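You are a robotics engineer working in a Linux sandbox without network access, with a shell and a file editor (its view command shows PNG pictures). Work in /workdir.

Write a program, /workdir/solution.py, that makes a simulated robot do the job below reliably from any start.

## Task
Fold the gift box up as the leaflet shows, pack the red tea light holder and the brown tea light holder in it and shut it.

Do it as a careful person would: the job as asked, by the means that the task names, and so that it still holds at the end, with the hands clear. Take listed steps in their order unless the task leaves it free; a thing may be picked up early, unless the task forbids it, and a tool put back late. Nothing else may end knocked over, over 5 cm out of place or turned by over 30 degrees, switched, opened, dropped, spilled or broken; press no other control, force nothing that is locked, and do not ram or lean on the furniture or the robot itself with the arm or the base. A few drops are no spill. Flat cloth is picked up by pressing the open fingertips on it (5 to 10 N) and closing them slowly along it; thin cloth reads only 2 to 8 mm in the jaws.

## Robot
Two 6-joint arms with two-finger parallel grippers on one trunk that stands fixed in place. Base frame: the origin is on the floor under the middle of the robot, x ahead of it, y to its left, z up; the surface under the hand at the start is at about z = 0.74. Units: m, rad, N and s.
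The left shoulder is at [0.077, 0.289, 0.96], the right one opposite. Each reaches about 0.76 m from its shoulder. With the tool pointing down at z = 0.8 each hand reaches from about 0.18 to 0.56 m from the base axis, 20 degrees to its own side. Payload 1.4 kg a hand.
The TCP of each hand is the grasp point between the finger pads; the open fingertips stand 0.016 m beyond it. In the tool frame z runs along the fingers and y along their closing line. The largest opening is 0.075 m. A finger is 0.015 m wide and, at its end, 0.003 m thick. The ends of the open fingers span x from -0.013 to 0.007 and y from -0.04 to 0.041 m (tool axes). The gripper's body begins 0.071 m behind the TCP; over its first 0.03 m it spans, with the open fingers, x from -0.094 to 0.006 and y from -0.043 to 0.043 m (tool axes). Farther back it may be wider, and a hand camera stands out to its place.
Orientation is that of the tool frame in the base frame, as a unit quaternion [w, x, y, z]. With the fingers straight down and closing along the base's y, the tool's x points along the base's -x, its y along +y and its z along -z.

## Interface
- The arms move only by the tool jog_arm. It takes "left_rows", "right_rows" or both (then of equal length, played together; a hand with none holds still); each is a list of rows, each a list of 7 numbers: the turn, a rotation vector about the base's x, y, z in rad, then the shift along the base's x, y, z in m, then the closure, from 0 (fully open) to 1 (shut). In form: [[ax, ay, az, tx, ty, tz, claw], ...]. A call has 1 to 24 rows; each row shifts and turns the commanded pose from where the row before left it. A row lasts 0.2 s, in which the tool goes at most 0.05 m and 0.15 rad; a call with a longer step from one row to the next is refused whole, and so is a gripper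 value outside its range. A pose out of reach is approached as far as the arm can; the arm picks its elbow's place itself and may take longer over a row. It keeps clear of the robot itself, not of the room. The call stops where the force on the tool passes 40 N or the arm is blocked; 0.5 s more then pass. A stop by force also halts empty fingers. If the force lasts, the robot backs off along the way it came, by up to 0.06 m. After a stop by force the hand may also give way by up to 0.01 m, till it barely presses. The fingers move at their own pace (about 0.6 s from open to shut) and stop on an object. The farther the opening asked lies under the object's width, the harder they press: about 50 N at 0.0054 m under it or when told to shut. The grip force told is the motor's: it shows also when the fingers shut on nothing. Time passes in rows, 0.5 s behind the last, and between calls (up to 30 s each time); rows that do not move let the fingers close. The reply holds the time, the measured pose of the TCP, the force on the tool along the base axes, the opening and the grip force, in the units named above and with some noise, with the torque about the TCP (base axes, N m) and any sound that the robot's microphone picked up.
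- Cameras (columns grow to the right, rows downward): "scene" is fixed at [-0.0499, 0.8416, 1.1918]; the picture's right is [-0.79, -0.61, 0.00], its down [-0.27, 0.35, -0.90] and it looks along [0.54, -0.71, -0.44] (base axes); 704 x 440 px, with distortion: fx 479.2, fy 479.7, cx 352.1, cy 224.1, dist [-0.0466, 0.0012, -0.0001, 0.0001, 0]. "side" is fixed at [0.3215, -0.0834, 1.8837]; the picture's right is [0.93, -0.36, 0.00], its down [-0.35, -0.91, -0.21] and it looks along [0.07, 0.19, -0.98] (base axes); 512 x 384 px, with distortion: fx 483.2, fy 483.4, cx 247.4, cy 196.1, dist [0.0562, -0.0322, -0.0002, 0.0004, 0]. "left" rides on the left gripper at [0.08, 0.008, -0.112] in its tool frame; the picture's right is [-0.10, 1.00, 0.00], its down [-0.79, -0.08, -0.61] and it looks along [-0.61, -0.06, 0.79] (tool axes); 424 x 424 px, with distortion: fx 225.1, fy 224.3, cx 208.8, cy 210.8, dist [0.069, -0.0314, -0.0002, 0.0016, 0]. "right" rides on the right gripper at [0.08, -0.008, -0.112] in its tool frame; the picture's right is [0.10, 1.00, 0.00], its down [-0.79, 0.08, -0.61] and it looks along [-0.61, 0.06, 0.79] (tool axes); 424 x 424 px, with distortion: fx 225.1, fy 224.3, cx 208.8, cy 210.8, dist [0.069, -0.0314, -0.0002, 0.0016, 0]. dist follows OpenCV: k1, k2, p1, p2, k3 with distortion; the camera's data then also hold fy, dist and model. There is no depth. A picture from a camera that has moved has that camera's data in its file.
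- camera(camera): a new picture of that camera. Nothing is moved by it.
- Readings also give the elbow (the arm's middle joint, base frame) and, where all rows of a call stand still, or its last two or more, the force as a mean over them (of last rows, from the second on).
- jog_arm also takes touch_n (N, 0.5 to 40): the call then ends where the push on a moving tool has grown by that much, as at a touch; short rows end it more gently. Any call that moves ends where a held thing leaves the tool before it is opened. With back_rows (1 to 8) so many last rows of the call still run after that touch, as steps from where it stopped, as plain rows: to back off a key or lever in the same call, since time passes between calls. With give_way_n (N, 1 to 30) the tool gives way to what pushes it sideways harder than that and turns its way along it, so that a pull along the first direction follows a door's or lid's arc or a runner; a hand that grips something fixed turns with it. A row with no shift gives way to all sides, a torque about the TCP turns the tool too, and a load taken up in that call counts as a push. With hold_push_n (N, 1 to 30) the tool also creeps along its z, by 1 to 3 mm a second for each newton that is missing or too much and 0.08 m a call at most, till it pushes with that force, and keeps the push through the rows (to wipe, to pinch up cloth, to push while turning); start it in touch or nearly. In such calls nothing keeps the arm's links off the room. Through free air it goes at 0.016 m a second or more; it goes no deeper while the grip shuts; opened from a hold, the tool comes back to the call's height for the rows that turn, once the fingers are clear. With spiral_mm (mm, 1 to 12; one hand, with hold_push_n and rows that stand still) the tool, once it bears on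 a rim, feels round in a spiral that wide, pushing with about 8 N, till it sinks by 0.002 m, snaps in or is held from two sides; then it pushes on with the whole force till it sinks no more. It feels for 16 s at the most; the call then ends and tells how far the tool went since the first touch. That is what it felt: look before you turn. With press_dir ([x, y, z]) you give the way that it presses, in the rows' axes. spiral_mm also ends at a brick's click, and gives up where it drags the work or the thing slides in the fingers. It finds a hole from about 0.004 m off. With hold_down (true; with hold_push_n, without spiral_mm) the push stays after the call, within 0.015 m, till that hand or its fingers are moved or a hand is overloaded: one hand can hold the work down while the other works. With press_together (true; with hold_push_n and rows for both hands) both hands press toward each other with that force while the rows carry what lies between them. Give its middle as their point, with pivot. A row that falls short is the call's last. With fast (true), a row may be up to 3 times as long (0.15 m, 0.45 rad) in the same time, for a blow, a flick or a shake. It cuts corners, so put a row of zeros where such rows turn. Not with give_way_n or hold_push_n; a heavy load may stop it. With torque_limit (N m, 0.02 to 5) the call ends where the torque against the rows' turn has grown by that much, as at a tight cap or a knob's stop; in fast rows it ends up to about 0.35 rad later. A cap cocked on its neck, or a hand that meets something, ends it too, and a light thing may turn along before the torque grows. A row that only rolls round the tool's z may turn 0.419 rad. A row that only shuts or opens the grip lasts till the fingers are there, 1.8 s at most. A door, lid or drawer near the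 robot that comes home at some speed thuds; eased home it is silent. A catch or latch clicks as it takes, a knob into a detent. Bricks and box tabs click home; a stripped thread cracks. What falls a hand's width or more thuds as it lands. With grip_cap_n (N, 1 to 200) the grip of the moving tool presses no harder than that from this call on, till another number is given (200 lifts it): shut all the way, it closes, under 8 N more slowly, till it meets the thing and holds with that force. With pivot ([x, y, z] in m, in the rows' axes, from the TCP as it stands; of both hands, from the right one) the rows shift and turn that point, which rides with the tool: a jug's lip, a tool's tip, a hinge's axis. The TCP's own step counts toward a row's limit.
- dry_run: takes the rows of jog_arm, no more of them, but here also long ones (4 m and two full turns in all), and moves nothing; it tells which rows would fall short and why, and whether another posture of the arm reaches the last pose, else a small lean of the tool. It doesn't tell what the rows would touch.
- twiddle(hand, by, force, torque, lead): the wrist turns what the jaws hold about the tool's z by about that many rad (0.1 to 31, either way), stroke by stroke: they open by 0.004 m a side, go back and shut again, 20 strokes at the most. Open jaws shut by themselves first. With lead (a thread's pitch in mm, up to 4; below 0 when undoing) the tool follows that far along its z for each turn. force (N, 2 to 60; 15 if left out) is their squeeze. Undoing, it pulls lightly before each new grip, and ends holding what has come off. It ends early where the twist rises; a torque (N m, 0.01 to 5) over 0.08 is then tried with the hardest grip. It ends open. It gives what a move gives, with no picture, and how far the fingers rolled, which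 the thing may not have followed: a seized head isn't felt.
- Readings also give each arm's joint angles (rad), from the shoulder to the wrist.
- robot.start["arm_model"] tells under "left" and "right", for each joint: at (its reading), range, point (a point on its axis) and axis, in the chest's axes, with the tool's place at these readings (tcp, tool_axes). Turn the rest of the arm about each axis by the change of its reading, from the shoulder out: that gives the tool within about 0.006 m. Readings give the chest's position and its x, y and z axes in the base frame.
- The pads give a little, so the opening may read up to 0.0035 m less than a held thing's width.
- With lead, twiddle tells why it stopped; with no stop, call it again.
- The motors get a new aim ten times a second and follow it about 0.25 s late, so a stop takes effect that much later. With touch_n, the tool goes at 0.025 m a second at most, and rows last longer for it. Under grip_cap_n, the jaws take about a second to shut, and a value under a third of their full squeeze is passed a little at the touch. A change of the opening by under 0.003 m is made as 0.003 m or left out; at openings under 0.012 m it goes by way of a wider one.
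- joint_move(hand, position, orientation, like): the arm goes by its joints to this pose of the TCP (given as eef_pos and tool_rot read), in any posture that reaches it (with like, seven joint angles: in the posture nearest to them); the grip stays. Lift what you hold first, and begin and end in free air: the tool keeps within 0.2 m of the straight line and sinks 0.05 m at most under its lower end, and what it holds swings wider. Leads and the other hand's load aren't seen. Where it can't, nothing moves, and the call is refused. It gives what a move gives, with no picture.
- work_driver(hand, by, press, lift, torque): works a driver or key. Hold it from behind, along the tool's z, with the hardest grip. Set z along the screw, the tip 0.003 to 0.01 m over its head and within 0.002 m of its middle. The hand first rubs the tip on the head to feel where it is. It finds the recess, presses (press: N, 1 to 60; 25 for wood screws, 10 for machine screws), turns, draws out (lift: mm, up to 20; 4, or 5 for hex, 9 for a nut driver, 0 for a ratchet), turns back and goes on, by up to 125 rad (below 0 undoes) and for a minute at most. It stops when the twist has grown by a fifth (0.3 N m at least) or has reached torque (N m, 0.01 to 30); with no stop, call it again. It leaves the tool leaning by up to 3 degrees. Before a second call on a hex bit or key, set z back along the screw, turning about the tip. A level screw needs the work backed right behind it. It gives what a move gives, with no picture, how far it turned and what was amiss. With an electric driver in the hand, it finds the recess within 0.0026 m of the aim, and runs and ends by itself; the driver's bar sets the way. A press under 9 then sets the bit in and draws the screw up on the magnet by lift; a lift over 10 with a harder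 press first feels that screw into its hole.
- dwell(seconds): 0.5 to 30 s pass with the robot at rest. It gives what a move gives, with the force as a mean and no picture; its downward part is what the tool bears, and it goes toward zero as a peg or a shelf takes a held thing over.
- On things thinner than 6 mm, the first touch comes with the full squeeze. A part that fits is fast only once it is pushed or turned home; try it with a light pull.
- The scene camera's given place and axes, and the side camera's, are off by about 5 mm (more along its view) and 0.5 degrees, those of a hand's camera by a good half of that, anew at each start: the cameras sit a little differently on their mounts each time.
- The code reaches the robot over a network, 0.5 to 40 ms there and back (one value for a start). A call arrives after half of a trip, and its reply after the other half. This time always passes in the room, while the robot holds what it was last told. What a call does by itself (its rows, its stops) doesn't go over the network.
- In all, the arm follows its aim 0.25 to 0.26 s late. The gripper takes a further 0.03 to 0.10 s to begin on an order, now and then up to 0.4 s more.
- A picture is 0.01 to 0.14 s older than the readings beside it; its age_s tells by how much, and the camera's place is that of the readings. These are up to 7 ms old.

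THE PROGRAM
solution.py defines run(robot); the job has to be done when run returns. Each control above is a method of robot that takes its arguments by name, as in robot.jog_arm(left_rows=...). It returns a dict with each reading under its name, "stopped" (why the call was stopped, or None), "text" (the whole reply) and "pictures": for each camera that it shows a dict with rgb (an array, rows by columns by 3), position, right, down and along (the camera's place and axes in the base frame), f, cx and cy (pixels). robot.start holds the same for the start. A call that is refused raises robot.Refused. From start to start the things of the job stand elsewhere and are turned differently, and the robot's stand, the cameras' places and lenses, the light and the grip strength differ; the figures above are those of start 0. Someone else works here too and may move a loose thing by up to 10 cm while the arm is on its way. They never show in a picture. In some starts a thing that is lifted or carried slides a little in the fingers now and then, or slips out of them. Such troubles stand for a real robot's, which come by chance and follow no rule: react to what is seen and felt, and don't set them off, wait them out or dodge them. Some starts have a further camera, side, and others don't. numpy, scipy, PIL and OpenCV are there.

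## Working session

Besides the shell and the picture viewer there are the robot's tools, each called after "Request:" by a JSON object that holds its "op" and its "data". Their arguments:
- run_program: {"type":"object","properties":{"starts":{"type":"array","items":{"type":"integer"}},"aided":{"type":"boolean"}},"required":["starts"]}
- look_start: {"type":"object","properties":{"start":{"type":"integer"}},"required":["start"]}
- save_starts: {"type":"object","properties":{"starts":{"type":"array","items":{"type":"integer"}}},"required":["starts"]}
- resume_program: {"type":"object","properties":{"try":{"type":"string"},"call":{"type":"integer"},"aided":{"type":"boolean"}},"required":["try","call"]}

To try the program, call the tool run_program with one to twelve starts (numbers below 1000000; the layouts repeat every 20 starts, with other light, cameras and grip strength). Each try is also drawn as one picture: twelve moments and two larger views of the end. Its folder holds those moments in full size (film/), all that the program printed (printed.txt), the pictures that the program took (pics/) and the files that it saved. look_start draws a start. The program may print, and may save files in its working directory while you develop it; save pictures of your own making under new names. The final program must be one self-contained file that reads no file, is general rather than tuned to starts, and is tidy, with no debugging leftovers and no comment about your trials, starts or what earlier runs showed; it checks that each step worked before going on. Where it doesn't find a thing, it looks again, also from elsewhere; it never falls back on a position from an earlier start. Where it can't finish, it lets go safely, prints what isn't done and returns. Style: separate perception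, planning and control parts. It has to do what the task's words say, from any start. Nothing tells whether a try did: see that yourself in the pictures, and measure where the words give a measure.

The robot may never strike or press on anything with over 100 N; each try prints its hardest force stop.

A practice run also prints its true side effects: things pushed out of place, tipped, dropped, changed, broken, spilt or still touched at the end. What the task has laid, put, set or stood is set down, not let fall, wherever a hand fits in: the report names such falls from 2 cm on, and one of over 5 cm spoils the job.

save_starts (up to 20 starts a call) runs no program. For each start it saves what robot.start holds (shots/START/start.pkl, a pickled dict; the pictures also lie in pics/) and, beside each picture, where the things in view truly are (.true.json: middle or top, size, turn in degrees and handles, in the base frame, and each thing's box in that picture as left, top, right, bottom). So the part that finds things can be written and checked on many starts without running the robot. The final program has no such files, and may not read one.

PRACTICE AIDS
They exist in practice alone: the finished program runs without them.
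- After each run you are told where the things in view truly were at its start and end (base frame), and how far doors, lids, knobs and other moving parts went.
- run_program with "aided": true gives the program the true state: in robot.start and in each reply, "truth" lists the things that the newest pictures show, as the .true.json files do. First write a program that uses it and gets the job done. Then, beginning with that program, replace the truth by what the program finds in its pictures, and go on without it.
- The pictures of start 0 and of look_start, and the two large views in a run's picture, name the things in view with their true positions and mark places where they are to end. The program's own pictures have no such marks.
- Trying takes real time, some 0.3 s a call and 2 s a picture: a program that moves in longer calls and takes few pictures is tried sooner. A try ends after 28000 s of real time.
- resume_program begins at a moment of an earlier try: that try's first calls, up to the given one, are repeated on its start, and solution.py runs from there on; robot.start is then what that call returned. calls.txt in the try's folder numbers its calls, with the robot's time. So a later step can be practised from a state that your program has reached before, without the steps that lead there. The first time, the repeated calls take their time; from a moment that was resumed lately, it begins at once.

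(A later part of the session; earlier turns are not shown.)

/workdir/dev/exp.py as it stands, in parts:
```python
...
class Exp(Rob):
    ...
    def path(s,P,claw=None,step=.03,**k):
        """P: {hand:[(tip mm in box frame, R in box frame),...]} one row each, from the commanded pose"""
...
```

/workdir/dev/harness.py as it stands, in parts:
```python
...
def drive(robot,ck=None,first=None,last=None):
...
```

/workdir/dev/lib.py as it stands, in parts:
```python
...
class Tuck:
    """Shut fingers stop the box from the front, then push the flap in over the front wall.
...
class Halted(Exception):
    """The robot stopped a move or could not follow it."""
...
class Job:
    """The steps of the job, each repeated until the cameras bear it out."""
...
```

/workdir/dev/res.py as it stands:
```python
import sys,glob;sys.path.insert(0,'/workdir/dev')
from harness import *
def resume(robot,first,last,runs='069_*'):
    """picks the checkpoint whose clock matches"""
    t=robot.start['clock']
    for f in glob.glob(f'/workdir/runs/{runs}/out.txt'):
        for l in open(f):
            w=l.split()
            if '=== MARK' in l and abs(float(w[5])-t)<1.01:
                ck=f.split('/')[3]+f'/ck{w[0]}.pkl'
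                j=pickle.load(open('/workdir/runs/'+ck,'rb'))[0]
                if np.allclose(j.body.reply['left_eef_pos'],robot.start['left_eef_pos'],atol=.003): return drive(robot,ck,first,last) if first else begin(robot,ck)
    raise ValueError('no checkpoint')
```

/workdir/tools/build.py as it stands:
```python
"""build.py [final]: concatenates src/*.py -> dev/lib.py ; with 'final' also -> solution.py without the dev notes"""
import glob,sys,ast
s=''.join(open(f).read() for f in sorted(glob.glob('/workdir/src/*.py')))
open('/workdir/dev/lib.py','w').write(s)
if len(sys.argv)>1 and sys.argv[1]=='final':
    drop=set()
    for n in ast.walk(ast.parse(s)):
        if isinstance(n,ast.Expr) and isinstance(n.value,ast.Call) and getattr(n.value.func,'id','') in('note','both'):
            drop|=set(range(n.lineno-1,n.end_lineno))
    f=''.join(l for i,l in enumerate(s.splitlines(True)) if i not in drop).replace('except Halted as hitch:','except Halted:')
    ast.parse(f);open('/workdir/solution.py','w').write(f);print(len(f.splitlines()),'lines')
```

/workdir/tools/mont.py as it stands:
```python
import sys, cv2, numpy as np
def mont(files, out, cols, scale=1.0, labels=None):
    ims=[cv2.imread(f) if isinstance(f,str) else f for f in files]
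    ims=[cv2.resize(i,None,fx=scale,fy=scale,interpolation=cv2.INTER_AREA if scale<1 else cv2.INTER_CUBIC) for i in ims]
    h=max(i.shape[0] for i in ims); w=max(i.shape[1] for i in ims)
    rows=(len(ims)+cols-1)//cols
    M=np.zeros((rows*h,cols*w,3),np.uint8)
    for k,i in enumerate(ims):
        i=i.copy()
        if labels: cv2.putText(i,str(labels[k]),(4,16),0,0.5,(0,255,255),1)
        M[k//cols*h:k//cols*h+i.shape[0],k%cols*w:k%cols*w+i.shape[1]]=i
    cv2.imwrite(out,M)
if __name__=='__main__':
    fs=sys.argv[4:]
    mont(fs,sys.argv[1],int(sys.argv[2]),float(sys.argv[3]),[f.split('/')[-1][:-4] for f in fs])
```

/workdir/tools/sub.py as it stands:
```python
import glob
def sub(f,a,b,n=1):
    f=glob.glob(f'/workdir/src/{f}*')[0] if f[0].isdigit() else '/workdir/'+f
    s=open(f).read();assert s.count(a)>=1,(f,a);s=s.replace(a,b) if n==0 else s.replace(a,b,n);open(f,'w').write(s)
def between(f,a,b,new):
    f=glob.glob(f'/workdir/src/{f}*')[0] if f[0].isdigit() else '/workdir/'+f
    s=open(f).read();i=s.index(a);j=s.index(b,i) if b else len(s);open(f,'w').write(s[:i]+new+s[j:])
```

```bash
cd /workdir; grep -n "class Straddle" -A 135 src/50_planning.py; cat src/60_control.py
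```

```text
587:class Straddle:
588-    """One finger swings the lid down while the other comes to back the box from behind.
589-
590-    Points are in the frame of the back wall's crease; `gape` is the angle by which the lid is open.
591-    """
592-
593-    flip: int
594-    pitch: float
595-    along: float
596-    roll: float
597-
598-    LEVER = 58.0
599-
600-    def aim(self, site, tip, opening=OPEN, force=(0, 0)):
601-        return tip_aim(site, (tip[0], self.along, tip[1]), attitude(self.flip, self.roll, self.pitch), opening,
602-                       -self.flip, (force[0], 0, force[1]))
603-
604-    def on_lid(self, site, gape, press=0.0, backing=None, lever=LEVER):
605-        tip = LID_HINGE + polar(lever, 180 - gape) + polar(HALF_CARD + 1, 90 - gape)
606-        opening = OPEN if backing is None else (HALF_CARD - tip[0]) / np.cos(np.radians(self.roll))
607-        return self.aim(site, tip, opening, polar(press, 270 - gape) - (backing or 0, 0))
608-
609-    def behind(self, site, tracker):
610-        wall = min(tracker.angle("back wall"), 43)
611-        hinge, slope = polar(LID_HINGE[1], wall), np.tan(np.radians(wall + np.clip(tracker.angle("lid"), 0, 6)))
612-        return self.aim(site, (min(hinge[0] + (112 - hinge[1]) / max(slope, 0.5) + 16, 160), 112))
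613-
614-
615-def straddle_options(planner):
616-    site, options = BLANK.crease_frame(planner.tracker.panel_poses(), "back wall"), []
617-    for flip, pitch, along, roll in product((1, -1), (0, -12, 12, -24, 24), (0, -30, 30), (-32,)):
618-        straddle = Straddle(flip, pitch, along, roll)
619-        aims = [straddle.behind(site, planner.tracker), straddle.on_lid(site, 90, 2), straddle.on_lid(site, 25, 3, 4),
620-                straddle.on_lid(site, 0, 5)]
621-        options.append(Option(straddle, aims, abs(pitch) / 100 + abs(along) / 400))
622-    return options
623-
624-
625-@dataclass
626-class Tuck:
627-    """Shut fingers stop the box from the front, then push the flap in over the front wall.
628-
629-    Points are in the frame of the back wall's crease.
630-    """
631-
632-    flip: int
633-    pitch: float
634-    along: float
635-    roll: float
636-
637-    GAPE = 21.5     # the angle by which the lid is open when the flap just passes over the front wall
638-
639-    def aim(self, site, tip, push=0.0):
640-        return tip_aim(site, (tip[0], self.along, tip[1]), attitude(self.flip, self.roll, self.pitch), 0.0,
641-                       force=(push, 0, 0))
642-
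643-    def stop(self, site, push=0.0, back_off=0.0):
644-        return self.aim(site, (-167.5 - back_off, 36), push)
645-
646-    def on_flap(self, site, gape, angle, push=0.0, back_off=0.0):
647-        way = 180 - gape + angle
648-        tip = LID_HINGE + polar(LID_LENGTH, 180 - gape) + polar(28, way) + polar(4 + back_off, way - 90)
649-        return self.aim(site, tip, push)
650-
651-    def on_lid(self, site, height, press=0.0):
652-        aim = self.aim(site, (22 - LID_LENGTH, LID_HINGE[1] + HALF_CARD + height))
653-        return replace(aim, force=-press * Z)
654-
655-
656-def tuck_options(planner):
657-    site, options = BLANK.crease_frame(planner.tracker.panel_poses(), "back wall"), []
658-    for flip, pitch, along, roll in product((1, -1), (0, -12, 12, -24, 24), (0, -25, 25), (40,)):
659-        tuck = Tuck(flip, pitch, along, roll)
660-        aims = [tuck.stop(site, 0, 15).raised(60), tuck.stop(site, 3), tuck.on_flap(site, 25, 60, 0, 22),
661-                tuck.on_flap(site, 18, 112, 5), tuck.on_lid(site, 0, 8)]
662-        options.append(Option(tuck, aims, abs(pitch) / 100 + abs(along) / 400))
663-    return options
664-
665-
666-@dataclass
667-class Grasp:
668-    """The jaws lie across a holder whose underside is at `foot`, the fingertips level with that."""
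669-
670-    foot: np.ndarray
671-    yaw: float
672-    pitch: float
673-    slanted: bool
674-
675-    PADS = np.array([-2.0, 0.0, 8.0])
676-    PITCHES = (0, -14, 14, -27, 27, -38, 38, -46)
677-    HOVER = 80.0
678-    LOOSE = 67.0
679-
680-    def aim(self, opening, press=0.0):
681-        rotation = spin(Z, self.yaw) @ attitude(1, 0, self.pitch)
682-        origin = self.foot + 10 * Z - rotate(rotation, self.PADS)
683-        return Aim(frame(rotation, origin), opening, -press * Z, self.PADS)
684-
685-    def above(self, opening, height=HOVER):
686-        """An aim on the way to the holder, which comes straight down or else slants along the fingers."""
687-        aim = self.aim(opening)
688-        return aim.backed(height / np.cos(np.radians(self.pitch))) if self.slanted else aim.raised(height)
689-
690-
691-def grasp_options(planner, spots, pitch, opening, slants=(False,)):
692-    """Ways for the hand to stand at one of some spots, each given with its cost, holding a holder there."""
693-    options = []
694-    for (foot, cost), yaw, slanted in product(spots, range(0, 360, 15), slants):
695-        grasp = Grasp(foot, yaw, pitch, slanted)
696-        options.append(Option(grasp, [grasp.above(opening), grasp.aim(opening, 3)], cost + abs(pitch) / 150))
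697-    return planner.rate_card_room(options, spare=0.2)
698-
699-
700-def carry_plan(planner, foot, spots):
701-    """The best way for one hand to take a holder to one of some spots; the setting down is the plan's help."""
702-    best = Plan()
703-    for pitch in Grasp.PITCHES:
704-        if best.merit >= 1 - abs(pitch) / 150:
705-            break
706-        picks, sets = grasp_options(planner, [(foot, 0)], pitch, OPEN, (False, True)), None
707-        for side in SIDES:
708-            pick = planner.choose(picks, sides=[side])
709-            if pick.merit > best.merit:
710-                sets = grasp_options(planner, spots, pitch, Grasp.LOOSE) if sets is None else sets
711-                put = planner.choose(sets, sides=[side])
712-                if min(pick.merit, put.merit) > best.merit:
713-                    best = Plan(min(pick.merit, put.merit), side, pick.work, put.work)
714-    return best
715-
716-
717-def box_spots(tracker, packed):
718-    """Places for a holder on the box's floor, clear of the walls and of those already packed."""
719-    spots = [(place(tracker.box, (way * x, y, HALF_CARD)), abs(x - 38) / 100 + abs(y - 5) / 200)
720-             for way, x, y in product((-1, 1), (38, 44, 30), (5, 22, -10))]
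721-    return [spot for spot in spots if all(np.linalg.norm(spot[0] - holder.foot) > 68 for holder in packed)]
722-


# ======================================================================================
# Control
# ======================================================================================

class Halted(Exception):
    """The robot stopped a move or could not follow it."""


class Body:
    """Moves the arms to aims and takes pictures, keeping the tracker in step."""

    def __init__(self, robot):
        self.robot, self.reply = robot, robot.start
        self.arms = {side: Arm(robot.start["arm_model"][side], robot.start["chest position"]) for side in SIDES}
        self.tracker = Tracker(self.arms)
        self.planner = Planner(self.tracker)
        self.command = {side: self.read_pose(side) for side in SIDES}
        self.wanted_opening = {side: OPEN for side in SIDES}
        self.mount_shifts = {side: [] for side in SIDES}
        self.table_colours = {side: [] for side in SIDES}
        self.lenses = {}
        self.holding = {}
        self.clicks = 0

    def read_pose(self, side):
        w, x, y, z = self.reply[side + "_tool_rot"]
        return frame(Rotation.from_quat([x, y, z, w]).as_matrix(), 1000 * np.array(self.reply[side + "_eef_pos"]))

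    def reading(self, side):
        """The joint angles as read, less what the links give under the present load."""
        q, aimed = self.arms[side].solve(np.array([self.read_pose(side), self.command[side]]))
        if np.isnan(q).any():
            return np.array(self.reply[side + "_joint angles"])[Arm.JOINTS]
        return q - Arm.FLEX * np.nan_to_num(aimed - q)

    def opening(self, side):
        return 1000 * self.reply[side + "_gripper_width"]

    def pose(self, side):
        return self.tracker.hand_pose(side, self.reading(side))

    def here(self, side):
        return Aim(self.pose(side), self.wanted_opening[side])

    def force(self, side, point):
        """The force that a point of the tool exerts, judged by how far the joints trail their aim."""
        arm, q = self.arms[side], self.reading(side)
        torque = Arm.STIFFNESS * (arm.solve(self.command[side]) - q) / (1 + Arm.FLEX)
        weight = 1 / np.array([0.4, 0.7, 0.5, 0.06, 0.06, 0.08])
        leverage = arm.leverage(q, place(arm.pose(q), point))
        return np.linalg.lstsq(leverage * weight[:, None], np.nan_to_num(torque) * weight, rcond=None)[0]

    def lag(self, side):
        """How far a hand's point is from where it was last sent."""
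        sent = self.holding[side]
        return np.linalg.norm(place(self.pose(side), sent.point) - place(sent.pose, sent.point))

    def _rows(self, paths, step):
        """Rows that take each hand through its aims, in step with the other hand.

        Also gives the commanded poses before and after the rows, and the aim that each row is heading for.
        """
        goals = {side: self.arms[side].pose(self.planner.joints(side, aims)[1]) for side, aims in paths.items()}
        if np.isnan(list(goals.values())).any():
            raise Halted("an aim is out of reach")
        rows, commands, heading_for = {side: [] for side in paths}, {side: [self.command[side]] for side in paths}, []
        for k in range(len(next(iter(paths.values())))):
            ways = {side: way_between(commands[side][-1], goals[side][k]) for side in paths}
            count = 1 + int(max(max(np.linalg.norm(way[:3]) / 0.14, np.linalg.norm(way[3:]) / step)
                                for way in ways.values()))
            heading_for += [k] * count
            for side, aims in paths.items():
                start, opening = commands[side][-1], aims[k - 1].opening if k else self.wanted_opening[side]
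                for share in np.arange(1, count + 1) / count:
                    closure = np.clip(1 - (opening + share * (aims[k].opening - opening)) / OPEN, 0, 1)
                    rows[side].append(np.r_[ways[side] / np.repeat([count, 1000 * count], 3), closure].tolist())
                    commands[side].append(blend(start, goals[side][k], share))
        return rows, commands, heading_for

    def _fall_short(self, last_rows, report):
        """Work out where the commands stand after a row, given by its two ends, was not followed to its end."""
        short = 1000 * float((re.findall(r"short by ([\d.]+) m", report) or [0])[0])
        for side, (start, end) in last_rows.items():
            self.command[side] = blend(end, start, min(short / (np.linalg.norm(end[:3, 3] - start[:3, 3]) + 0.1), 1))

    def move_together(self, paths, step=8.0, grip=None, slips=0):
        """Take hands through their aims, by at most `step` a row, with the grip limited to `grip` newtons.

        Card that folds between the jaws feels like a thing slipping out; so many `slips` are passed over.
        """
        rows, commands, heading_for = self._rows(paths, step)
        options = {} if grip is None else {"grip_cap_n": grip}
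        for first in range(0, len(heading_for), 24):
            batch = {side + "_rows": rows[side][first:first + 24] for side in rows}
            self.reply = self.robot.jog_arm(**batch, **options)
            self.clicks += self.reply.get("heard", "").count("click")
            trouble = self.reply["stopped"] or next((v for k, v in self.reply.items() if "reach" in k), "")
            row = min(first + int((re.findall(r"row (\d+)", trouble) or [24])[0]), len(heading_for)) - 1
            for side in paths:
                self.command[side], self.wanted_opening[side] = commands[side][row + 1], OPEN * (1 - rows[side][row][6])
            if self.reply["stopped"]:
                self.command = {side: self.read_pose(side) for side in SIDES}
            elif trouble:
                self._fall_short({side: commands[side][row:row + 2] for side in paths}, trouble)
            if slips and "left the tool" in trouble:
                note("slip", row)
                for side in set(self.holding) - set(paths):
                    self.move(side, [self.holding[side]])
                return self.move_together({side: aims[heading_for[row]:] for side, aims in paths.items()},
                                          step, grip, slips - 1)
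            if trouble:
                raise Halted(trouble)
        self.holding.update({side: aims[-1] for side, aims in paths.items()})

    def move(self, side, aims, step=8.0, grip=None, slips=0):
        self.move_together({side: aims}, step, grip, slips)

    def servo(self, aims, limit, step=6.0, grip=None):
        """Go to an aim with each hand, leading it by what it now trails, up to about `limit` newtons."""
        paths = {}
        for side, aim in aims.items():
            arm, reading = self.arms[side], self.reading(side)
            most = limit * np.linalg.norm(arm.leverage(reading, place(arm.pose(reading), aim.point)), axis=1)
            lead = np.clip(arm.solve(self.command[side]) - reading, -most / Arm.STIFFNESS, most / Arm.STIFFNESS)
            pose = self.tracker.hand_pose(side, self.tracker.joints_for(side, aim.pose)[1] + lead)
            paths[side] = [Aim(pose, aim.opening, point=aim.point)]
        self.move_together(paths, step, grip, slips=5)

    def glide(self, side, aims, step=20.0):
        """Move through free air; the next move then starts from where the hand has truly come to rest."""
        try:
            self.move(side, aims, step)
        except Halted:
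            self.planner.missed[side].append(aims[-1].pose)
            raise
        self.command[side] = self.read_pose(side)
        del self.holding[side]

    def settle(self, side, aim, step=20.0):
        """Go through free air to an aim and correct what the joints' friction leaves."""
        for _ in range(3):
            self.glide(side, [aim], step)
            if np.linalg.norm(place(self.pose(side), aim.point) - place(aim.pose, aim.point)) < 2.0:
                break

    def way_out(self, side, usual):
        """The direction in which to free a hand: the usual one, or towards its shoulder if the arm is stretched."""
        if self.reading(side)[2] > Arm.STRETCHED + 0.1:
            return usual
        return unit((self.arms[side].points[0] - self.pose(side)[:3, 3]) * (1, 1, 0))

    def rise(self, side, aside=0.0, height=75.0):
        """Lift a hand until its fingertips are that high above the table, first going so far to free it."""
        here = self.here(side).moved(frame(origin=self.way_out(side, X) * aside))
        lowest = carry(here.pose, fingertip(np.array([-1, 1]), self.opening(side)))[:, 2].min()
        if aside or lowest < TABLE + height - 8:
            self.glide(side, [here.raised(4)] * (aside > 0) + [here.raised(max(TABLE + height - lowest, 4))])

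    def _route(self, side, aim):
        second, arm = other(side), self.arms[other(side)]
        joints = np.array([self.reading(second), arm.solve(self.command[second])])
        spheres = arm.spheres(np.where(np.isnan(joints), joints[0], joints), self.opening(second))
        opening = max(aim.opening, self.opening(side))
        return self.planner.route(side, self.reading(side), aim, opening, spheres.reshape(-1, 3))

    def travel(self, side, aim, make_way=True):
        """Go through free air to an aim, if need be after sending the other arm out of the way."""
        for attempt in range(3):
            try:
                self.rise(side, 15 * attempt)
                route, room = self._route(side, aim)
                if make_way and (room < 0.6 or attempt):
                    self.park(other(side))
                    route, room = self._route(side, aim)
                if room > 0:
                    return self.glide(side, route, 45.0)
            except Halted:
                pass
        raise Halted("no free way")

    def wait(self, seconds):
        for part in np.diff(np.r_[0:seconds:30, seconds]):
            self.reply = self.robot.dwell(seconds=float(part))

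    def place_view(self, view):
        """Give a view the best pose now known for it."""
        if self.mount_shifts[view.side]:
            view.mount = frame(origin=np.median(self.mount_shifts[view.side], 0)) @ view.given_mount
        view.pose = self.tracker.camera_pose(view)

    def view(self, side):
        """A new picture from a hand's camera."""
        picture, second = self.robot.camera(camera=side)["pictures"][side], other(side)
        view = HandView(picture, side, self.reading(side), self.read_pose(side))
        shifts, colours = self.mount_shifts[side], self.table_colours[side]
        if self.opening(side) > OPEN - 0.5 and len(shifts) < 7 and self.pose(side)[2, 3] > TABLE + 50:
            shifts += [shift for shift in [mount_shift(view)] if shift is not None]
        self.place_view(view)
        view.hide_own_hand(self.opening(side))
        if side not in self.lenses:
            self.lenses[side] = deepcopy(view)
        true = self.reading(second) + self.tracker.state[Tracker.OFFSETS[second]]
        view.hide_spheres(self.arms[second].spheres(true, self.opening(second)), SPHERE_RADII)
        if len(colours) < 5:
            colours.append(view.table_colour())
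        view.classify(np.median(colours, 0))
        return view

    def view_of(self, target, sides=SIDES, **where):
        """A picture of a point of the table from above."""
        options = self.planner.rate_card_room(viewing_options(np.array(target, float), **where), spare=2)
        plan = self.planner.choose(options, sides=sides)
        if plan.side is None:
            raise Halted("no place to look from")
        self.travel(plan.side, plan.work.aims[0])
        return self.view(plan.side)

    def park(self, side):
        way = 1 if side == "left" else -1
        aim = tip_aim(np.eye(4), (235, way * 520, 925), spin(Z, way * 55 + 90) @ attitude(1), OPEN)
        if np.linalg.norm(aim.pose[:3, 3] - self.pose(side)[:3, 3]) > 30:
            self.travel(side, aim, make_way=False)

    def back_out(self, side):
        """Move a hand a little way up and back, by plain steps that need no plan."""
        step = 0.005 * (Z + self.way_out(side, -self.read_pose(side)[:3, 2]))
        row = [0.0, 0.0, 0.0, *step, 1 - self.wanted_opening[side] / OPEN]
        self.reply = self.robot.jog_arm(**{side + "_rows": [row] * 3})
        self.command[side] = self.read_pose(side)

    def let_go(self, side):
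        """Ease a hand off whatever it touches or holds and lift it clear."""
        for attempt in range(5):
            try:
                ease = 12 * (self.opening(side) > 1)
                loose = Aim(self.pose(side), min(max(self.opening(side) + ease, self.wanted_opening[side]), OPEN))
                self.glide(side, [loose] * 4 + [loose.backed(ease)] * (attempt == 0), 8)
                self.rise(side, 10 * attempt)
                return self.glide(side, [Aim(self.pose(side), OPEN)] * 3)
            except Halted:
                self.back_out(side)
```

```bash
cd /workdir; tools/d 106_start124; cat runs/103_start134/printed.txt | head; ls runs/103_start134 runs/103_start134/pics | tail -12; diff src/70_job.py src_103/70_job.py | head -150
```

```text
847 plan left 0.9 Straddle(flip=1, pitch=0, along=30, roll=-32) Tuck(flip=1, pitch=0, along=0, roll=40) | l [33.4 44.7 192.3] F[0 0 0] f6 w75 g0 | RB8
850 look r q0.78/0.96 j[-1 0 1] LF=83~(90) RF=79(90) err [-10 -4 -1]
856 look l q0.75/0.94 j[2 1 2] D=7(12) LF=82~(90) RF=79(90) err [-11 -4 -1]
857 gape 110 l[-41 88 108] F[0 2 2] w75 r[-14 -91 37] F[0 2 0] w0 B76 D17 P59? (358, 72, 0, 2.0)
858 gape 90 l[-41 70 111] F[0 1 1] w75 r[-14 -91 37] F[0 2 0] w0 B84 D18 P59? (358, 72, 0, 2.0)
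859 gape 75 l[-40 55 110] F[0 1 0] w75 r[-14 -91 37] F[0 2 0] w0 B90 D20 P59? (358, 72, 0, 2.0)
860 gape 60 l[-40 43 103] F[0 1 0] w75 r[-13 -91 37] F[0 2 0] w0 B90 D32 P59? (357, 72, 0, 2.0)
861 gape 45 l[-40 31 94] F[0 1 0] w75 r[-13 -91 37] F[0 2 0] w0 B90 D45 P59 (357, 72, 0, 2.0)
862 gape 35 l[-40 26 86] F[0 1 -1] w75 r[-13 -91 37] F[0 2 0] w0 B90 D53 P59 (357, 72, 0, 2.0)
863 gape 28 l[-40 21 79] F[0 2 -1] w75 r[-13 -91 37] F[0 2 0] w0 B90 D60 P59 (357, 72, 0, 2.0)
865 backed l[-40 25 70] F[0 0 0] w57 r[-13 -91 37] F[0 2 0] w0 B90 D68 P59 (357, 72, 0, 2.0)
867 look r q0.81/0.96 j[-1 -3 -1] D=71~(68) LF=83~(90) LB=84(90) RF=79(90) RB=85(90) err [-11 -4 -1]
871 push 20.9 70 l[-41 21 72] F[0 0 0] w57 r[-11 -86 85] F[0 2 -2] w0 B90 D68 P68 (357, 71, 0, 2.0)
872 push 20.9 85 l[-41 21 72] F[0 0 0] w57 r[-11 -81 75] F[0 2 -2] w0 B90 D70 P86 (357, 71, 0, 2.0)
873 push 20.9 100 l[-41 22 71] F[0 1 1] w57 r[-14 -77 69] F[0 3 -2] w0 B90 D70 P97 (357, 71, 0, 2.0)
874 push 20.9 112 l[-41 21 71] F[0 1 2] w57 r[-14 -70 68] F[0 4 -1] w0 B90 D70 P108 (357, 71, 0, 2.0)
875 push 20.9 112 l[-41 21 71] F[0 1 2] w57 r[-13 -69 69] F[0 4 -1] w0 B89 D70 P111 (357, 72, 0, 2.0)
876 down 0.3 0 l[-41 21 71] F[0 -1 1] w57 r[-13 -67 69] F[0 3 0] w0 B89 D70 P115 (357, 72, 0, 2.0)
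877 down 0.6 0 l[-41 20 70] F[0 -4 -3] w58 r[-13 -68 66] F[0 3 0] w0 B90 D70 P115 (357, 72, 0, 2.0)
878 down 0.9 0 l[-41 21 68] F[1 -7 -7] w58 r[-14 -69 60] F[0 2 1] w0 B90 D73 P115 (358, 70, 0, 3.0)
879 down 1 0 l[-41 21 65] F[1 -8 -10] w58 r[-15 -71 57] F[0 2 2] w0 B90 D76 P114 (358, 69, 0, 3.0)
880 down 1 0 l[-41 21 64] F[1 -9 -12] w58 r[-15 -72 57] F[-1 2 3] w0 B90 D76 P114 (358, 69, 0, 3.0)
881 down 1 2.5 l[-41 21 63] F[2 -9 -13] w58 r[-15 -72 57] F[-1 1 4] w0 B90 D77 P114 (358, 69, 0, 3.0)
882 down 1 5 l[-42 22 61] F[2 -8 -14] w58 r[-16 -75 58] F[-1 2 4] w0 B90 D80 P111 (359, 68, 0, 3.0)
883 down 1 7.5 l[-42 22 60] F[2 -7 -13] w58 r[-16 -77 59] F[0 3 4] w0 B90 D81 P101 (359, 68, 0, 3.0)
884 down 1 10 l[-42 21 51] F[1 -2 -8] w58 r[-14 -66 75] F[0 1 0] w0 B90 D92 P87 (360, 69, 0, 2.0)
886 look r q0.80/0.98 j[-6 4 1] D=95~(92) LF=100~(90) LB=84(90) RF=79(90) RB=85(90) err [-10 -4 -1]
888 press 15 l[-41 20 51] F[1 -1 -8] w58 r[-10 -50 62] F[0 -1 1] w0 B90 D92 P88 (360, 69, 0, 2.0)
889 press 5 l[-42 20 51] F[1 -2 -8] w58 r[-10 -52 55] F[0 -1 1] w0 B90 D92 P88 (360, 69, 0, 2.0)
890 press 1 l[-42 21 51] F[1 -1 -8] w58 r[-12 -50 49] F[0 -1 2] w0 B90 D92 P88 (360, 68, 0, 2.0)
891 press 1 l[-41 21 51] F[1 -1 -8] w58 r[-11 -51 49] F[0 -2 2] w0 B90 D92 P88 (360, 68, 0, 2.0)
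893 held l[-42 51 97] F[0 0 0] w75 r[-11 -51 49] F[0 -2 2] w0 B88 D94 P86 (360, 68, 0, 2.0)
900 look l q0.10/0.41 j[0 0 0] B=43(88) D=6(94) P=90(86) LF=100~(90?) LB=84(89) RB=85(89) err [-10 -3 -1]
900 look l q0.11/0.53 j[0 0 0] B=42~(88) D=42~(94) P=63~(86) LF=100~(90?) LB=84(89) RB=85(89) err [-10 -3 -1]
900 look l q0.92/0.92 j[-2 2 0] LF=76~(90?) LB=84(89) RB=84(89) err [-9 -5 -1]
900 look l q0.92/0.92 j[-3 1 0] D=87(94) P=88~(86) LF=74~(90?) LB=84(89) RB=84(89) err [-9 -4 -1]
902 look l q0.89/0.93 j[2 2 0] D=89~(94) LF=71~(90?) LB=84(89) RB=83(89) err [-11 -6 -1]
904 look l q0.84/0.91 j[-3 0 1] D=93(94) LF=69~(90) LB=84(89) RF=79(90) err [-10 -7 -1]
904 === MARK D t 2370 RB89 B88 R90 D94 RF90 LB89 F89 L90 LF90 T91 I88 P86 (360, 68, 0, 2.0)
wall 60 MB 188 clock 2369.7 n 905
The box is folded, packed and shut.
879_right.json
879_right.png
881_right.json
881_right.png
895_right.json
895_right.png
905_left.json
905_left.png
908_left.json
908_left.png
910_left.json
910_left.png
20,21c20
< LID_AJAR = {"back wall": (87, 2), "lid": (79, 3), "flap": (89, 4)}
< LID_SPRUNG = {"back wall": (42, 7), "lid": (42, 12), "flap": (63, 8)}
---
> LID_SPRUNG = {"back wall": (55, 7), "lid": (55, 12), "flap": (60, 6)}
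33c32
<         self.rolled = self.lowered = False
---
>         self.rolled = False
592,596c591,592
<     def lower_lid(self, plan, level):
<         """Swing the lid down until it gapes by no more than `level`.
< 
<         A lid whose crease has been worked is pushed low down at first, or the back wall would stay behind.
<         """
---
>     def lower_lid(self, plan):
>         """Swing the lid down until its flap stands just above the front wall."""
607c603
<         site, first = self.site("back wall"), 22 if tracker.angle("lid") > 27 else straddle.LEVER
---
>         site = self.site("back wall")
610,611c606,607
<         for gape, lever in [*product((110, 90, 75, 60, 45, 35), [first]), (28, straddle.LEVER)]:
<             body.move_together({front: [tuck.stop(site, 2)], rear: [straddle.on_lid(site, gape, 3, lever=lever)]}, 10)
---
>         for gape in (110, 90, 75, 60, 45, 35, 28):
>             body.move_together({front: [tuck.stop(site, 2)], rear: [straddle.on_lid(site, gape, 3)]}, 10)
616c612
<         backing = straddle.on_lid(site, level, 2, 0.0)
---
>         backing = straddle.on_lid(site, 21, 2, 0.0)
621c617
<         tracker.expect_angle("lid", 91 - level, 5)
---
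>         tracker.expect_angle("lid", 70, 5)
624,627d619
< 
<     def trim_gape(self, plan):
<         """Raise or lower the hand on the lid until the flap stands just above the front wall."""
<         body, tracker, rear = self.body, self.tracker, plan.side
629,631c621,623
<             if abs(self.gape() - Tuck.GAPE) < 2.5:
<                 return
<             lift = np.clip(Tuck.GAPE - self.gape(), -10, 10)
---
>             if 19 < self.gape() < 24:
>                 break
>             lift = np.clip(21.5 - self.gape(), -10, 10)
636,638c628
<             self.glance(other(rear))
<         if abs(self.gape() - Tuck.GAPE) > 7:
<             raise Halted("the lid does not follow the hand")
---
>             self.glance(front)
641c631
<         """Push the flap in over the front wall, then draw the finger back slowly so that the lid sinks after it."""
---
>         """Push the flap in over the front wall and lower the lid after it."""
644,645c634,635
<         hold, level = replace(body.here(rear), point=plan.work.aims[-1].point), max(gape - 1, 16)
<         body.settle(front, tuck.on_flap(site, level + 1, 60, 0, 6), 8)
---
>         hold = replace(body.here(rear), point=plan.work.aims[-1].point)
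>         body.settle(front, tuck.on_flap(site, gape, 60, 0, 6), 8)
647c637
<             body.servo({rear: hold, front: tuck.on_flap(site, level, angle)}, 6)
---
>             body.servo({rear: hold, front: tuck.on_flap(site, gape - 1, angle)}, 6)
649,652c639,642
<         for share, back_off in [*product((0.3, 0.6, 0.9), [0]), *product([1], (0, 0, 2.5, 5, 7.5, 10))]:
<             body.servo({rear: hold.raised(-share * (gape - 6)),
<                         front: tuck.on_flap(site, level - share * (level - 16), 112 - 5 * share, 0, back_off)}, 11)
<             both("down", share, back_off)
---
>         for share in (0.3, 0.6, 0.9, 1, 1):
>             body.servo({rear: hold.raised(-share * (gape - 7)),
>                         front: tuck.on_flap(site, gape - 1 - share * (gape - 17), 112 - 5 * share)}, 11)
>             both("down", share)
654c644
<         tracker.expect_angle("lid", 83, 5)
---
>         tracker.expect_angle("lid", 82, 4)
670a661
>         self.tracker.expect_angles(LID_SHUT)
674,683c665,667
<         self.lowered, self.guesses = True, [{}, BACK_RAISED, LID_SPRUNG, LID_AJAR]
<         if self.gape() < 19:
<             self.lower_lid(plan, self.gape())
<         else:
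<             self.lower_lid(plan, Tuck.GAPE)
<             self.trim_gape(plan)
<         for _ in range(3):
<             self.tuck_flap(plan)
<             if self.gape() < 10:
<                 break
---
>         self.guesses = [{}, BACK_RAISED, LID_SPRUNG]
>         self.lower_lid(plan)
>         self.tuck_flap(plan)
685,694d668
< 
<     def lid_shut(self):
<         """Look whether the lid lies flat on the box; while a holder shows from above, it certainly does not."""
<         if not self.lowered:
<             return False
<         for side in SIDES:
<             self.body.park(side)
<         middle = self.tracker.box[:3, 3]
<         covered = not find_holders(self.body.view_of(middle, distances=(330, 380, 430)), middle, 90)
<         self.guesses = [BACK_RAISED, LID_SPRUNG] + [LID_SHUT, LID_AJAR] * covered
698d671
<         return covered and self.gape() < 6
716c689
<         yield "shut the lid", partial(persist, self.lid_shut, self.shut, 6)
---
>         yield "shut the lid", partial(persist, lambda: self.gape() < 6, self.shut, 5)
```

```bash
cd /workdir; ls runs/103_start134 runs/103_start134/film; ls runs/103_start134/pics | grep png | tail -22 | tr '\n' ' '
```

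```text
runs/103_start134:
calls.txt
film
film.png
pics
printed.txt
solution.py

runs/103_start134/film:
00_0s.png
01_54s.png
02_128s.png
03_204s.png
04_313s.png
05_445s.png
06_711s.png
07_1011s.png
08_1284s.png
09_1500s.png
10_1852s.png
11_2054s.png
784_left.png 794_left.png 805_left.png 808_right.png 811_right.png 815_right.png 819_right.png 832_left.png 834_right.png 837_right.png 840_right.png 843_right.png 856_left.png 860_right.png 866_left.png 877_right.png 879_right.png 881_right.png 895_right.png 905_left.png 908_left.png 910_left.png 
```

```bash
cd /workdir; P=runs/103_start134/pics; python3 tools/mont.py view/m.png 4 0.8 $P/837_right.png $P/840_right.png $P/843_right.png $P/856_left.png $P/860_right.png $P/866_left.png $P/877_right.png $P/910_left.png
```

```text
(no output)
```

View /workdir/view/m.png

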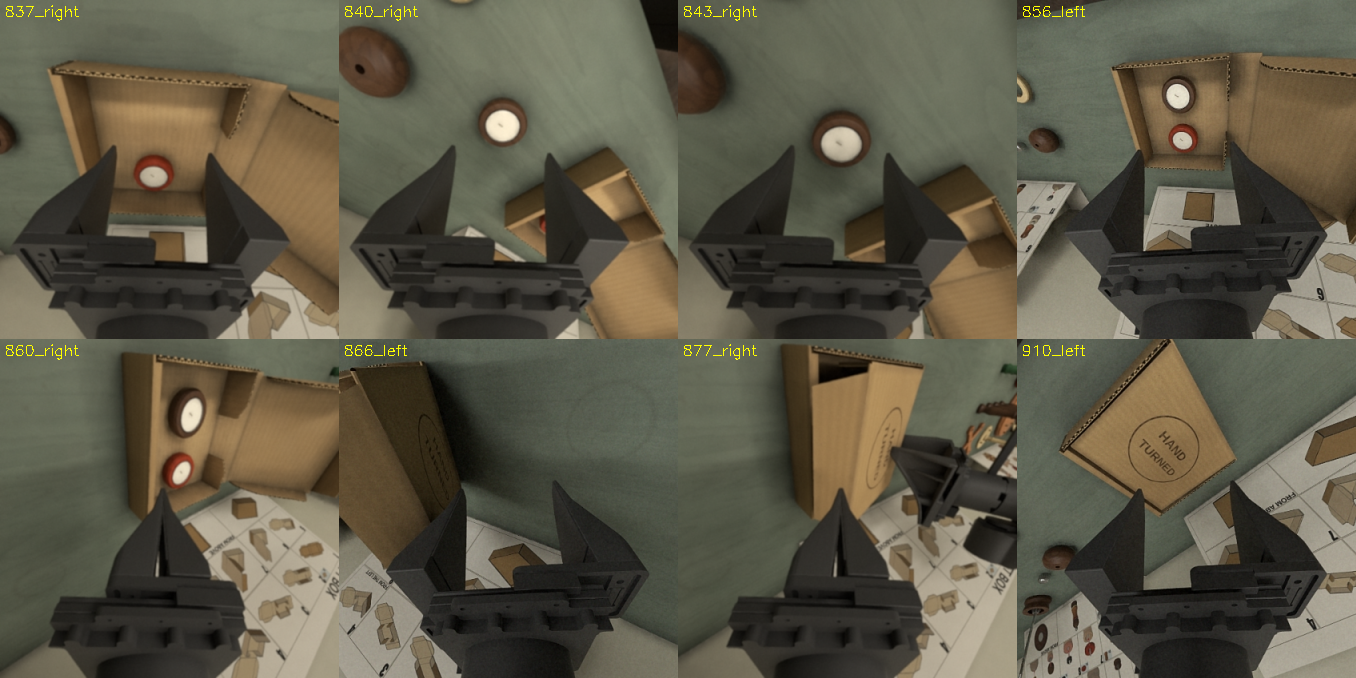

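```bash
cd /workdir; PYTHONPATH=tools python3 - <<'E'
from sub import *
sub('70',"(0, 0, 2.5, 5, 7.5, 10))]","(0, 0, 2.5, 5, 7.5, 10, 13))]")
E
python3 tools/build.py
cat > dev/sab.py <<'E'
from res import *
def sabotage(robot,mode,runs='102_*'):
    j=resume(robot,None,None,runs)
    real=Job.tuck_flap;on=Tuck.on_flap;cnt=[0]
    def tuck(self,plan):
        cnt[0]+=1
        if mode[0]=='jam' and cnt[0]<=mode[1]:
            Tuck.on_flap=lambda s,site,gape,angle,push=0.,back_off=0.: on(s,site,gape,min(angle,mode[2]),push,back_off)
        try: real(self,plan)
        finally: Tuck.on_flap=on
    Job.tuck_flap=tuck
    if mode[0]=='skip':
        trim=Job.trim_gape
        def t(self,plan):
            cnt[0]+=1
            if cnt[0]==1: raise Halted('sabotage')
            trim(self,plan)
        Job.trim_gape=t;Job.tuck_flap=real
    drive(robot,j,'D','D')
E
cat > solution.py <<'E'
import sys;sys.path.insert(0,'/workdir/dev')
from sab import *
@guarded
def run(robot):
    sabotage(robot,('jam',1,93))
E
```

```text
(no output)
```

Request:
{"op": "resume_program", "data": {"try": "102_start124", "call": 847, "aided": true}}

```text
start 124: the program ran to its end; ended at 2372 s after 59 calls; force stops 0; side effects: none; picture: runs/107_start124/film.png
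truly, at the start (base frame, m): gift box middle [0.27, 0.182, 0.741], turned 11.0 degrees; tea light holder middle [0.357, -0.089, 0.749], turned -14.0 degrees; gift box inside top [0.27, 0.184, 0.743], turned 11.0 degrees; tea light holder middle [0.524, -0.117, 0.749], turned 139.0 degrees; pepper mill leaflet middle [0.533, -0.458, 0.887], turned -90.0 degrees; mill foot middle [0.405, -0.458, 0.827], turned -90.0 degrees; gift box right back ear middle [0.36, 0.306, 0.741], turned to 0.0 degrees (shut 90.0, open 0.0); gift box leaflet middle [0.532, 0.202, 0.887], turned -90.0 degrees; gift box back wall middle [0.251, 0.286, 0.741], turned to -0.0 degrees (shut 90.0, open 0.0); gift box right side middle [0.379, 0.203, 0.741], turned to 0.0 degrees (shut 90.0, open 0.0); mill knob middle [0.355, -0.338, 0.75], turned -90.0 degrees; gift box right lid wing middle [0.33, 0.406, 0.741], turned to 0.0 degrees (shut 90.0, open 0.0); gift box lid middle [0.232, 0.385, 0.741], turned to 0.0 degrees (shut 90.0, open 0.0); mill collar middle [0.255, -0.338, 0.748], turned -90.0 degrees; mill barrel middle [0.39, -0.663, 0.775], turned -90.0 degrees; gift box right front ear middle [0.399, 0.097, 0.741], turned to -0.0 degrees (shut 90.0, open 0.0)
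truly, at the end (base frame, m): gift box middle [0.358, 0.066, 0.741], turned 2.0 degrees; tea light holder middle [0.318, 0.066, 0.752], turned 2.0 degrees; gift box inside top [0.358, 0.068, 0.743], turned 2.0 degrees; tea light holder middle [0.395, 0.07, 0.752], turned 94.0 degrees; gift box lid middle [0.358, 0.072, 0.788], turned to 92.3 degrees (shut 90.0, open 0.0); gift box left lid wing middle [0.276, 0.067, 0.769], turned to 91.3 degrees (shut 90.0, open 0.0); gift box left side middle [0.271, 0.064, 0.766], turned to 89.3 degrees (shut 90.0, open 0.0); gift box left back ear middle [0.296, 0.143, 0.766], turned to 89.5 degrees (shut 90.0, open 0.0); gift box back wall middle [0.356, 0.148, 0.766], turned to 89.1 degrees (shut 90.0, open 0.0); gift box wall top middle [0.36, -0.012, 0.789], turned to 91.1 degrees (shut 90.0, open 0.0); gift box lid flap middle [0.36, -0.005, 0.766], turned to 87.7 degrees (shut 90.0, open 0.0); gift box inner wall middle [0.36, -0.009, 0.766], turned to 88.1 degrees (shut 90.0, open 0.0); gift box right back ear middle [0.416, 0.146, 0.766], turned to 89.5 degrees (shut 90.0, open 0.0); gift box right lid wing middle [0.438, 0.071, 0.769], turned to 96.7 degrees (shut 90.0, open 0.0); gift box left front ear middle [0.303, -0.014, 0.766], turned to 89.6 degrees (shut 90.0, open 0.0); gift box front wall middle [0.36, -0.016, 0.766], turned to 89.4 degrees (shut 90.0, open 0.0)
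truly, parts that move: gift box right back ear turns from 90 (shut) to 0 (open) degrees: 0 at the start, 0 to 90 on the way, 89.5 at the end; gift box back wall turns from 90 (shut) to 0 (open) degrees: -0 at the start, -0 to 90.5 on the way, 89.1 at the end; gift box right side turns from 90 (shut) to 0 (open) degrees: 0 at the start, 0 to 89.3 on the way, 89.3 at the end; gift box right lid wing turns from 90 (shut) to 0 (open) degrees: 0 at the start, 0 to 96.7 on the way, 96.7 at the end; gift box lid turns from 90 (shut) to 0 (open) degrees: 0 at the start, 0 to 92.3 on the way, 92.3 at the end; gift box right front ear turns from 90 (shut) to 0 (open) degrees: -0 at the start, -0 to -0 on the way, -0 at the end; gift box lid flap turns from 90 (shut) to 0 (open) degrees: 59.1 at the start, 59.1 to 99.4 on the way, 87.7 at the end; gift box left lid wing turns from 90 (shut) to 0 (open) degrees: 91.4 at the start, 91.3 to 91.4 on the way, 91.3 at the end
```

```bash
cd /workdir; tools/d 107_start124 | tail -32
```

```text
863 gape 28 l[-40 22 78] F[0 1 -1] w75 r[-15 -91 37] F[0 1 1] w0 B90 D61 P59 (358, 72, 0, 2.0)
865 backed l[-40 25 70] F[0 -1 -1] w60 r[-15 -91 37] F[0 1 1] w0 B90 D67 P59 (358, 72, 0, 2.0)
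867 look r q0.81/0.96 j[-1 -3 -1] D=70~(67) LF=83~(90) LB=84(90) RB=85(90) err [-11 -3 -1]
871 push 21.7 70 l[-40 21 73] F[0 0 -1] w60 r[-13 -86 84] F[0 2 -1] w0 B90 D68 P69 (357, 71, 0, 2.0)
872 push 21.7 85 l[-40 20 72] F[0 0 0] w60 r[-13 -82 75] F[0 2 -1] w0 B90 D70 P86 (357, 72, 0, 2.0)
873 push 21.7 100 l[-40 20 71] F[0 0 1] w60 r[-12 -79 74] F[0 3 -1] w0 B89 D70 P92 (357, 72, 0, 2.0)
874 push 21.7 112 l[-39 21 71] F[0 0 1] w60 r[-12 -77 75] F[0 3 -1] w0 B89 D70 P95 (357, 72, 0, 2.0)
875 push 21.7 112 l[-40 20 71] F[0 1 2] w60 r[-11 -76 75] F[0 3 0] w0 B89 D70 P98 (357, 72, 0, 2.0)
876 down 0.3 0 l[-39 22 71] F[0 -1 0] w60 r[-11 -76 75] F[0 3 0] w0 B89 D70 P98 (357, 72, 0, 2.0)
877 down 0.6 0 l[-39 20 68] F[0 -2 -1] w60 r[-12 -76 67] F[0 2 1] w0 B90 D73 P99 (357, 72, 0, 2.0)
878 down 0.9 0 l[-40 23 65] F[1 -5 -5] w58 r[-14 -76 62] F[0 2 1] w0 B88 D78 P98 (358, 69, 0, 2.0)
879 down 1 0 l[-40 22 61] F[1 -6 -7] w58 r[-14 -78 60] F[0 2 1] w0 B89 D82 P94 (358, 69, 0, 2.0)
880 down 1 0 l[-40 22 57] F[1 -6 -7] w57 r[-15 -77 60] F[0 3 2] w0 B88 D87 P92 (358, 69, 0, 2.0)
881 down 1 2.5 l[-39 22 52] F[0 -1 -3] w57 r[-11 -63 71] F[0 -1 1] w0 B89 D92 P88 (358, 66, 0, 2.0)
882 down 1 5 l[-39 23 52] F[0 3 0] w57 r[-13 -73 67] F[0 -2 1] w0 B89 D92 P88 (358, 66, 0, 2.0)
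883 down 1 7.5 l[-45 29 52] F[0 3 2] w57 r[-13 -79 65] F[0 -1 1] w0 B89 D92 P88 (358, 66, 0, 2.0)
884 down 1 10 l[-41 29 55] F[0 3 2] w57 r[-12 -80 67] F[0 -1 1] w0 B89 D92 P88 (358, 66, 0, 2.0)
885 down 1 13 l[-38 26 56] F[0 3 2] w57 r[-13 -85 66] F[0 -1 1] w0 B89 D92 P88 (358, 66, 0, 2.0)
887 look r q0.77/0.98 j[-2 6 0] D=95~(92) LF=100~(90?) LB=84(90) RB=85(90) err [-10 -1 -1]
889 press 15 l[-37 27 56] F[0 2 2] w57 r[-11 -50 64] F[0 0 0] w0 B89 D92 P88 (358, 66, 0, 2.0)
890 press 5 l[-37 27 56] F[0 2 2] w57 r[-12 -50 53] F[0 0 0] w0 B89 D92 P88 (358, 66, 0, 2.0)
891 press 1 l[-37 27 56] F[0 2 2] w57 r[-11 -50 50] F[0 1 0] w0 B89 D92 P88 (358, 66, 0, 2.0)
892 press 1 l[-37 27 56] F[0 2 2] w57 r[-9 -48 50] F[0 0 0] w0 B89 D92 P88 (358, 66, 0, 2.0)
894 held l[-37 57 103] F[0 0 0] w75 r[-10 -48 50] F[0 0 1] w0 B89 D92 P88 (358, 66, 0, 2.0)
901 look l q0.10/0.41 j[0 0 0] B=43(89) D=6(92) LF=100~(90?) LB=84(90) RB=85(90) err [-10 -1 -1]
901 look l q0.24/0.52 j[0 0 0] B=42~(89) D=42~(92) P=63~(88?) LF=100~(90?) LB=84(90) RB=85(90) err [-10 -1 -1]
901 look l q0.92/0.93 j[-3 5 1] LF=98~(90?) LB=84(90) RB=84(90) err [-9 -6 -1]
901 look l q0.92/0.92 j[-3 4 2] D=87(92) P=89~(88?) LF=75~(90?) LB=85(90) RB=84(90) err [-9 -6 -1]
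903 look l q0.86/0.95 j[1 0 0] D=88~(92) LF=72~(90?) LB=84(90) RB=84(90) err [-9 -7 -1]
905 look l q0.79/0.94 j[-1 0 -1] D=92(92) LF=100~(90) LB=84(90) RB=84(90) err [-9 -7 -1]
905 === MARK D t 2371 RB90 B89 R89 D92 RF90 LB90 F89 L89 LF90 T91 I88 P88 (358, 66, 0, 2.0)
wall 56 MB 180 clock 2370.6 n 906
```

```bash
cd /workdir; sed -i "s/('jam',1,93)/('jam',1,80)/" solution.py
```

```text
(no output)
```

Request:
{"op": "resume_program", "data": {"try": "102_start124", "call": 847, "aided": true}}

```text
start 124: the program ran to its end; ended at 2412 s after 74 calls; force stops 0; side effects: none; picture: runs/108_start124/film.png
truly, at the start (base frame, m): gift box middle [0.27, 0.182, 0.741], turned 11.0 degrees; tea light holder middle [0.357, -0.089, 0.749], turned -14.0 degrees; gift box inside top [0.27, 0.184, 0.743], turned 11.0 degrees; tea light holder middle [0.524, -0.117, 0.749], turned 139.0 degrees; pepper mill leaflet middle [0.533, -0.458, 0.887], turned -90.0 degrees; mill foot middle [0.405, -0.458, 0.827], turned -90.0 degrees; gift box right back ear middle [0.36, 0.306, 0.741], turned to 0.0 degrees (shut 90.0, open 0.0); gift box leaflet middle [0.532, 0.202, 0.887], turned -90.0 degrees; gift box back wall middle [0.251, 0.286, 0.741], turned to -0.0 degrees (shut 90.0, open 0.0); gift box right side middle [0.379, 0.203, 0.741], turned to 0.0 degrees (shut 90.0, open 0.0); mill knob middle [0.355, -0.338, 0.75], turned -90.0 degrees; gift box right lid wing middle [0.33, 0.406, 0.741], turned to 0.0 degrees (shut 90.0, open 0.0); gift box lid middle [0.232, 0.385, 0.741], turned to 0.0 degrees (shut 90.0, open 0.0); mill collar middle [0.255, -0.338, 0.748], turned -90.0 degrees; mill barrel middle [0.39, -0.663, 0.775],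 turned -90.0 degrees; gift box right front ear middle [0.399, 0.097, 0.741], turned to -0.0 degrees (shut 90.0, open 0.0)
truly, at the end (base frame, m): gift box middle [0.36, 0.063, 0.741], turned 1.0 degrees; tea light holder middle [0.321, 0.063, 0.752], turned 1.0 degrees; gift box inside top [0.36, 0.065, 0.743], turned 1.0 degrees; tea light holder middle [0.397, 0.067, 0.752], turned 94.0 degrees; gift box lid flap middle [0.359, 0.115, 0.938], turned to 38.9 degrees (shut 90.0, open 0.0); gift box left lid wing middle [0.277, 0.132, 0.851], turned to 91.3 degrees (shut 90.0, open 0.0); gift box lid middle [0.359, 0.153, 0.853], turned to 53.7 degrees (shut 90.0, open 0.0); gift box wall top middle [0.362, -0.016, 0.789], turned to 91.0 degrees (shut 90.0, open 0.0); gift box left side middle [0.274, 0.061, 0.766], turned to 89.3 degrees (shut 90.0, open 0.0); gift box right lid wing middle [0.439, 0.136, 0.851], turned to 96.6 degrees (shut 90.0, open 0.0); gift box inner wall middle [0.362, -0.012, 0.766], turned to 88.1 degrees (shut 90.0, open 0.0); gift box front wall middle [0.362, -0.019, 0.766], turned to 89.4 degrees (shut 90.0, open 0.0); mill foot middle [0.405, -0.458, 0.827], turned -90.0 degrees; gift box left back ear middle [0.299, 0.141, 0.766], turned to 86.6 degrees (shut 90.0, open 0.0); mill barrel middle [0.39, -0.663, 0.775], turned -90.0 degrees; mill collar middle [0.255, -0.338, 0.748], turned -90.0 degrees
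truly, parts that move: gift box right back ear turns from 90 (shut) to 0 (open) degrees: 0 at the start, 0 to 90 on the way, 86.6 at the end; gift box back wall turns from 90 (shut) to 0 (open) degrees: -0 at the start, -0 to 90.5 on the way, 52.4 at the end; gift box right side turns from 90 (shut) to 0 (open) degrees: 0 at the start, 0 to 89.3 on the way, 89.3 at the end; gift box right lid wing turns from 90 (shut) to 0 (open) degrees: 0 at the start, 0 to 96.7 on the way, 96.6 at the end; gift box lid turns from 90 (shut) to 0 (open) degrees: 0 at the start, 0 to 88.5 on the way, 53.7 at the end; gift box right front ear turns from 90 (shut) to 0 (open) degrees: -0 at the start, -0 to -0 on the way, -0 at the end; gift box lid flap turns from 90 (shut) to 0 (open) degrees: 59.1 at the start, 15.1 to 85.4 on the way, 38.9 at the end; gift box left lid wing turns from 90 (shut) to 0 (open) degrees: 91.4 at the start, 91.3 to 91.4 on the way, 91.3 at the end
```

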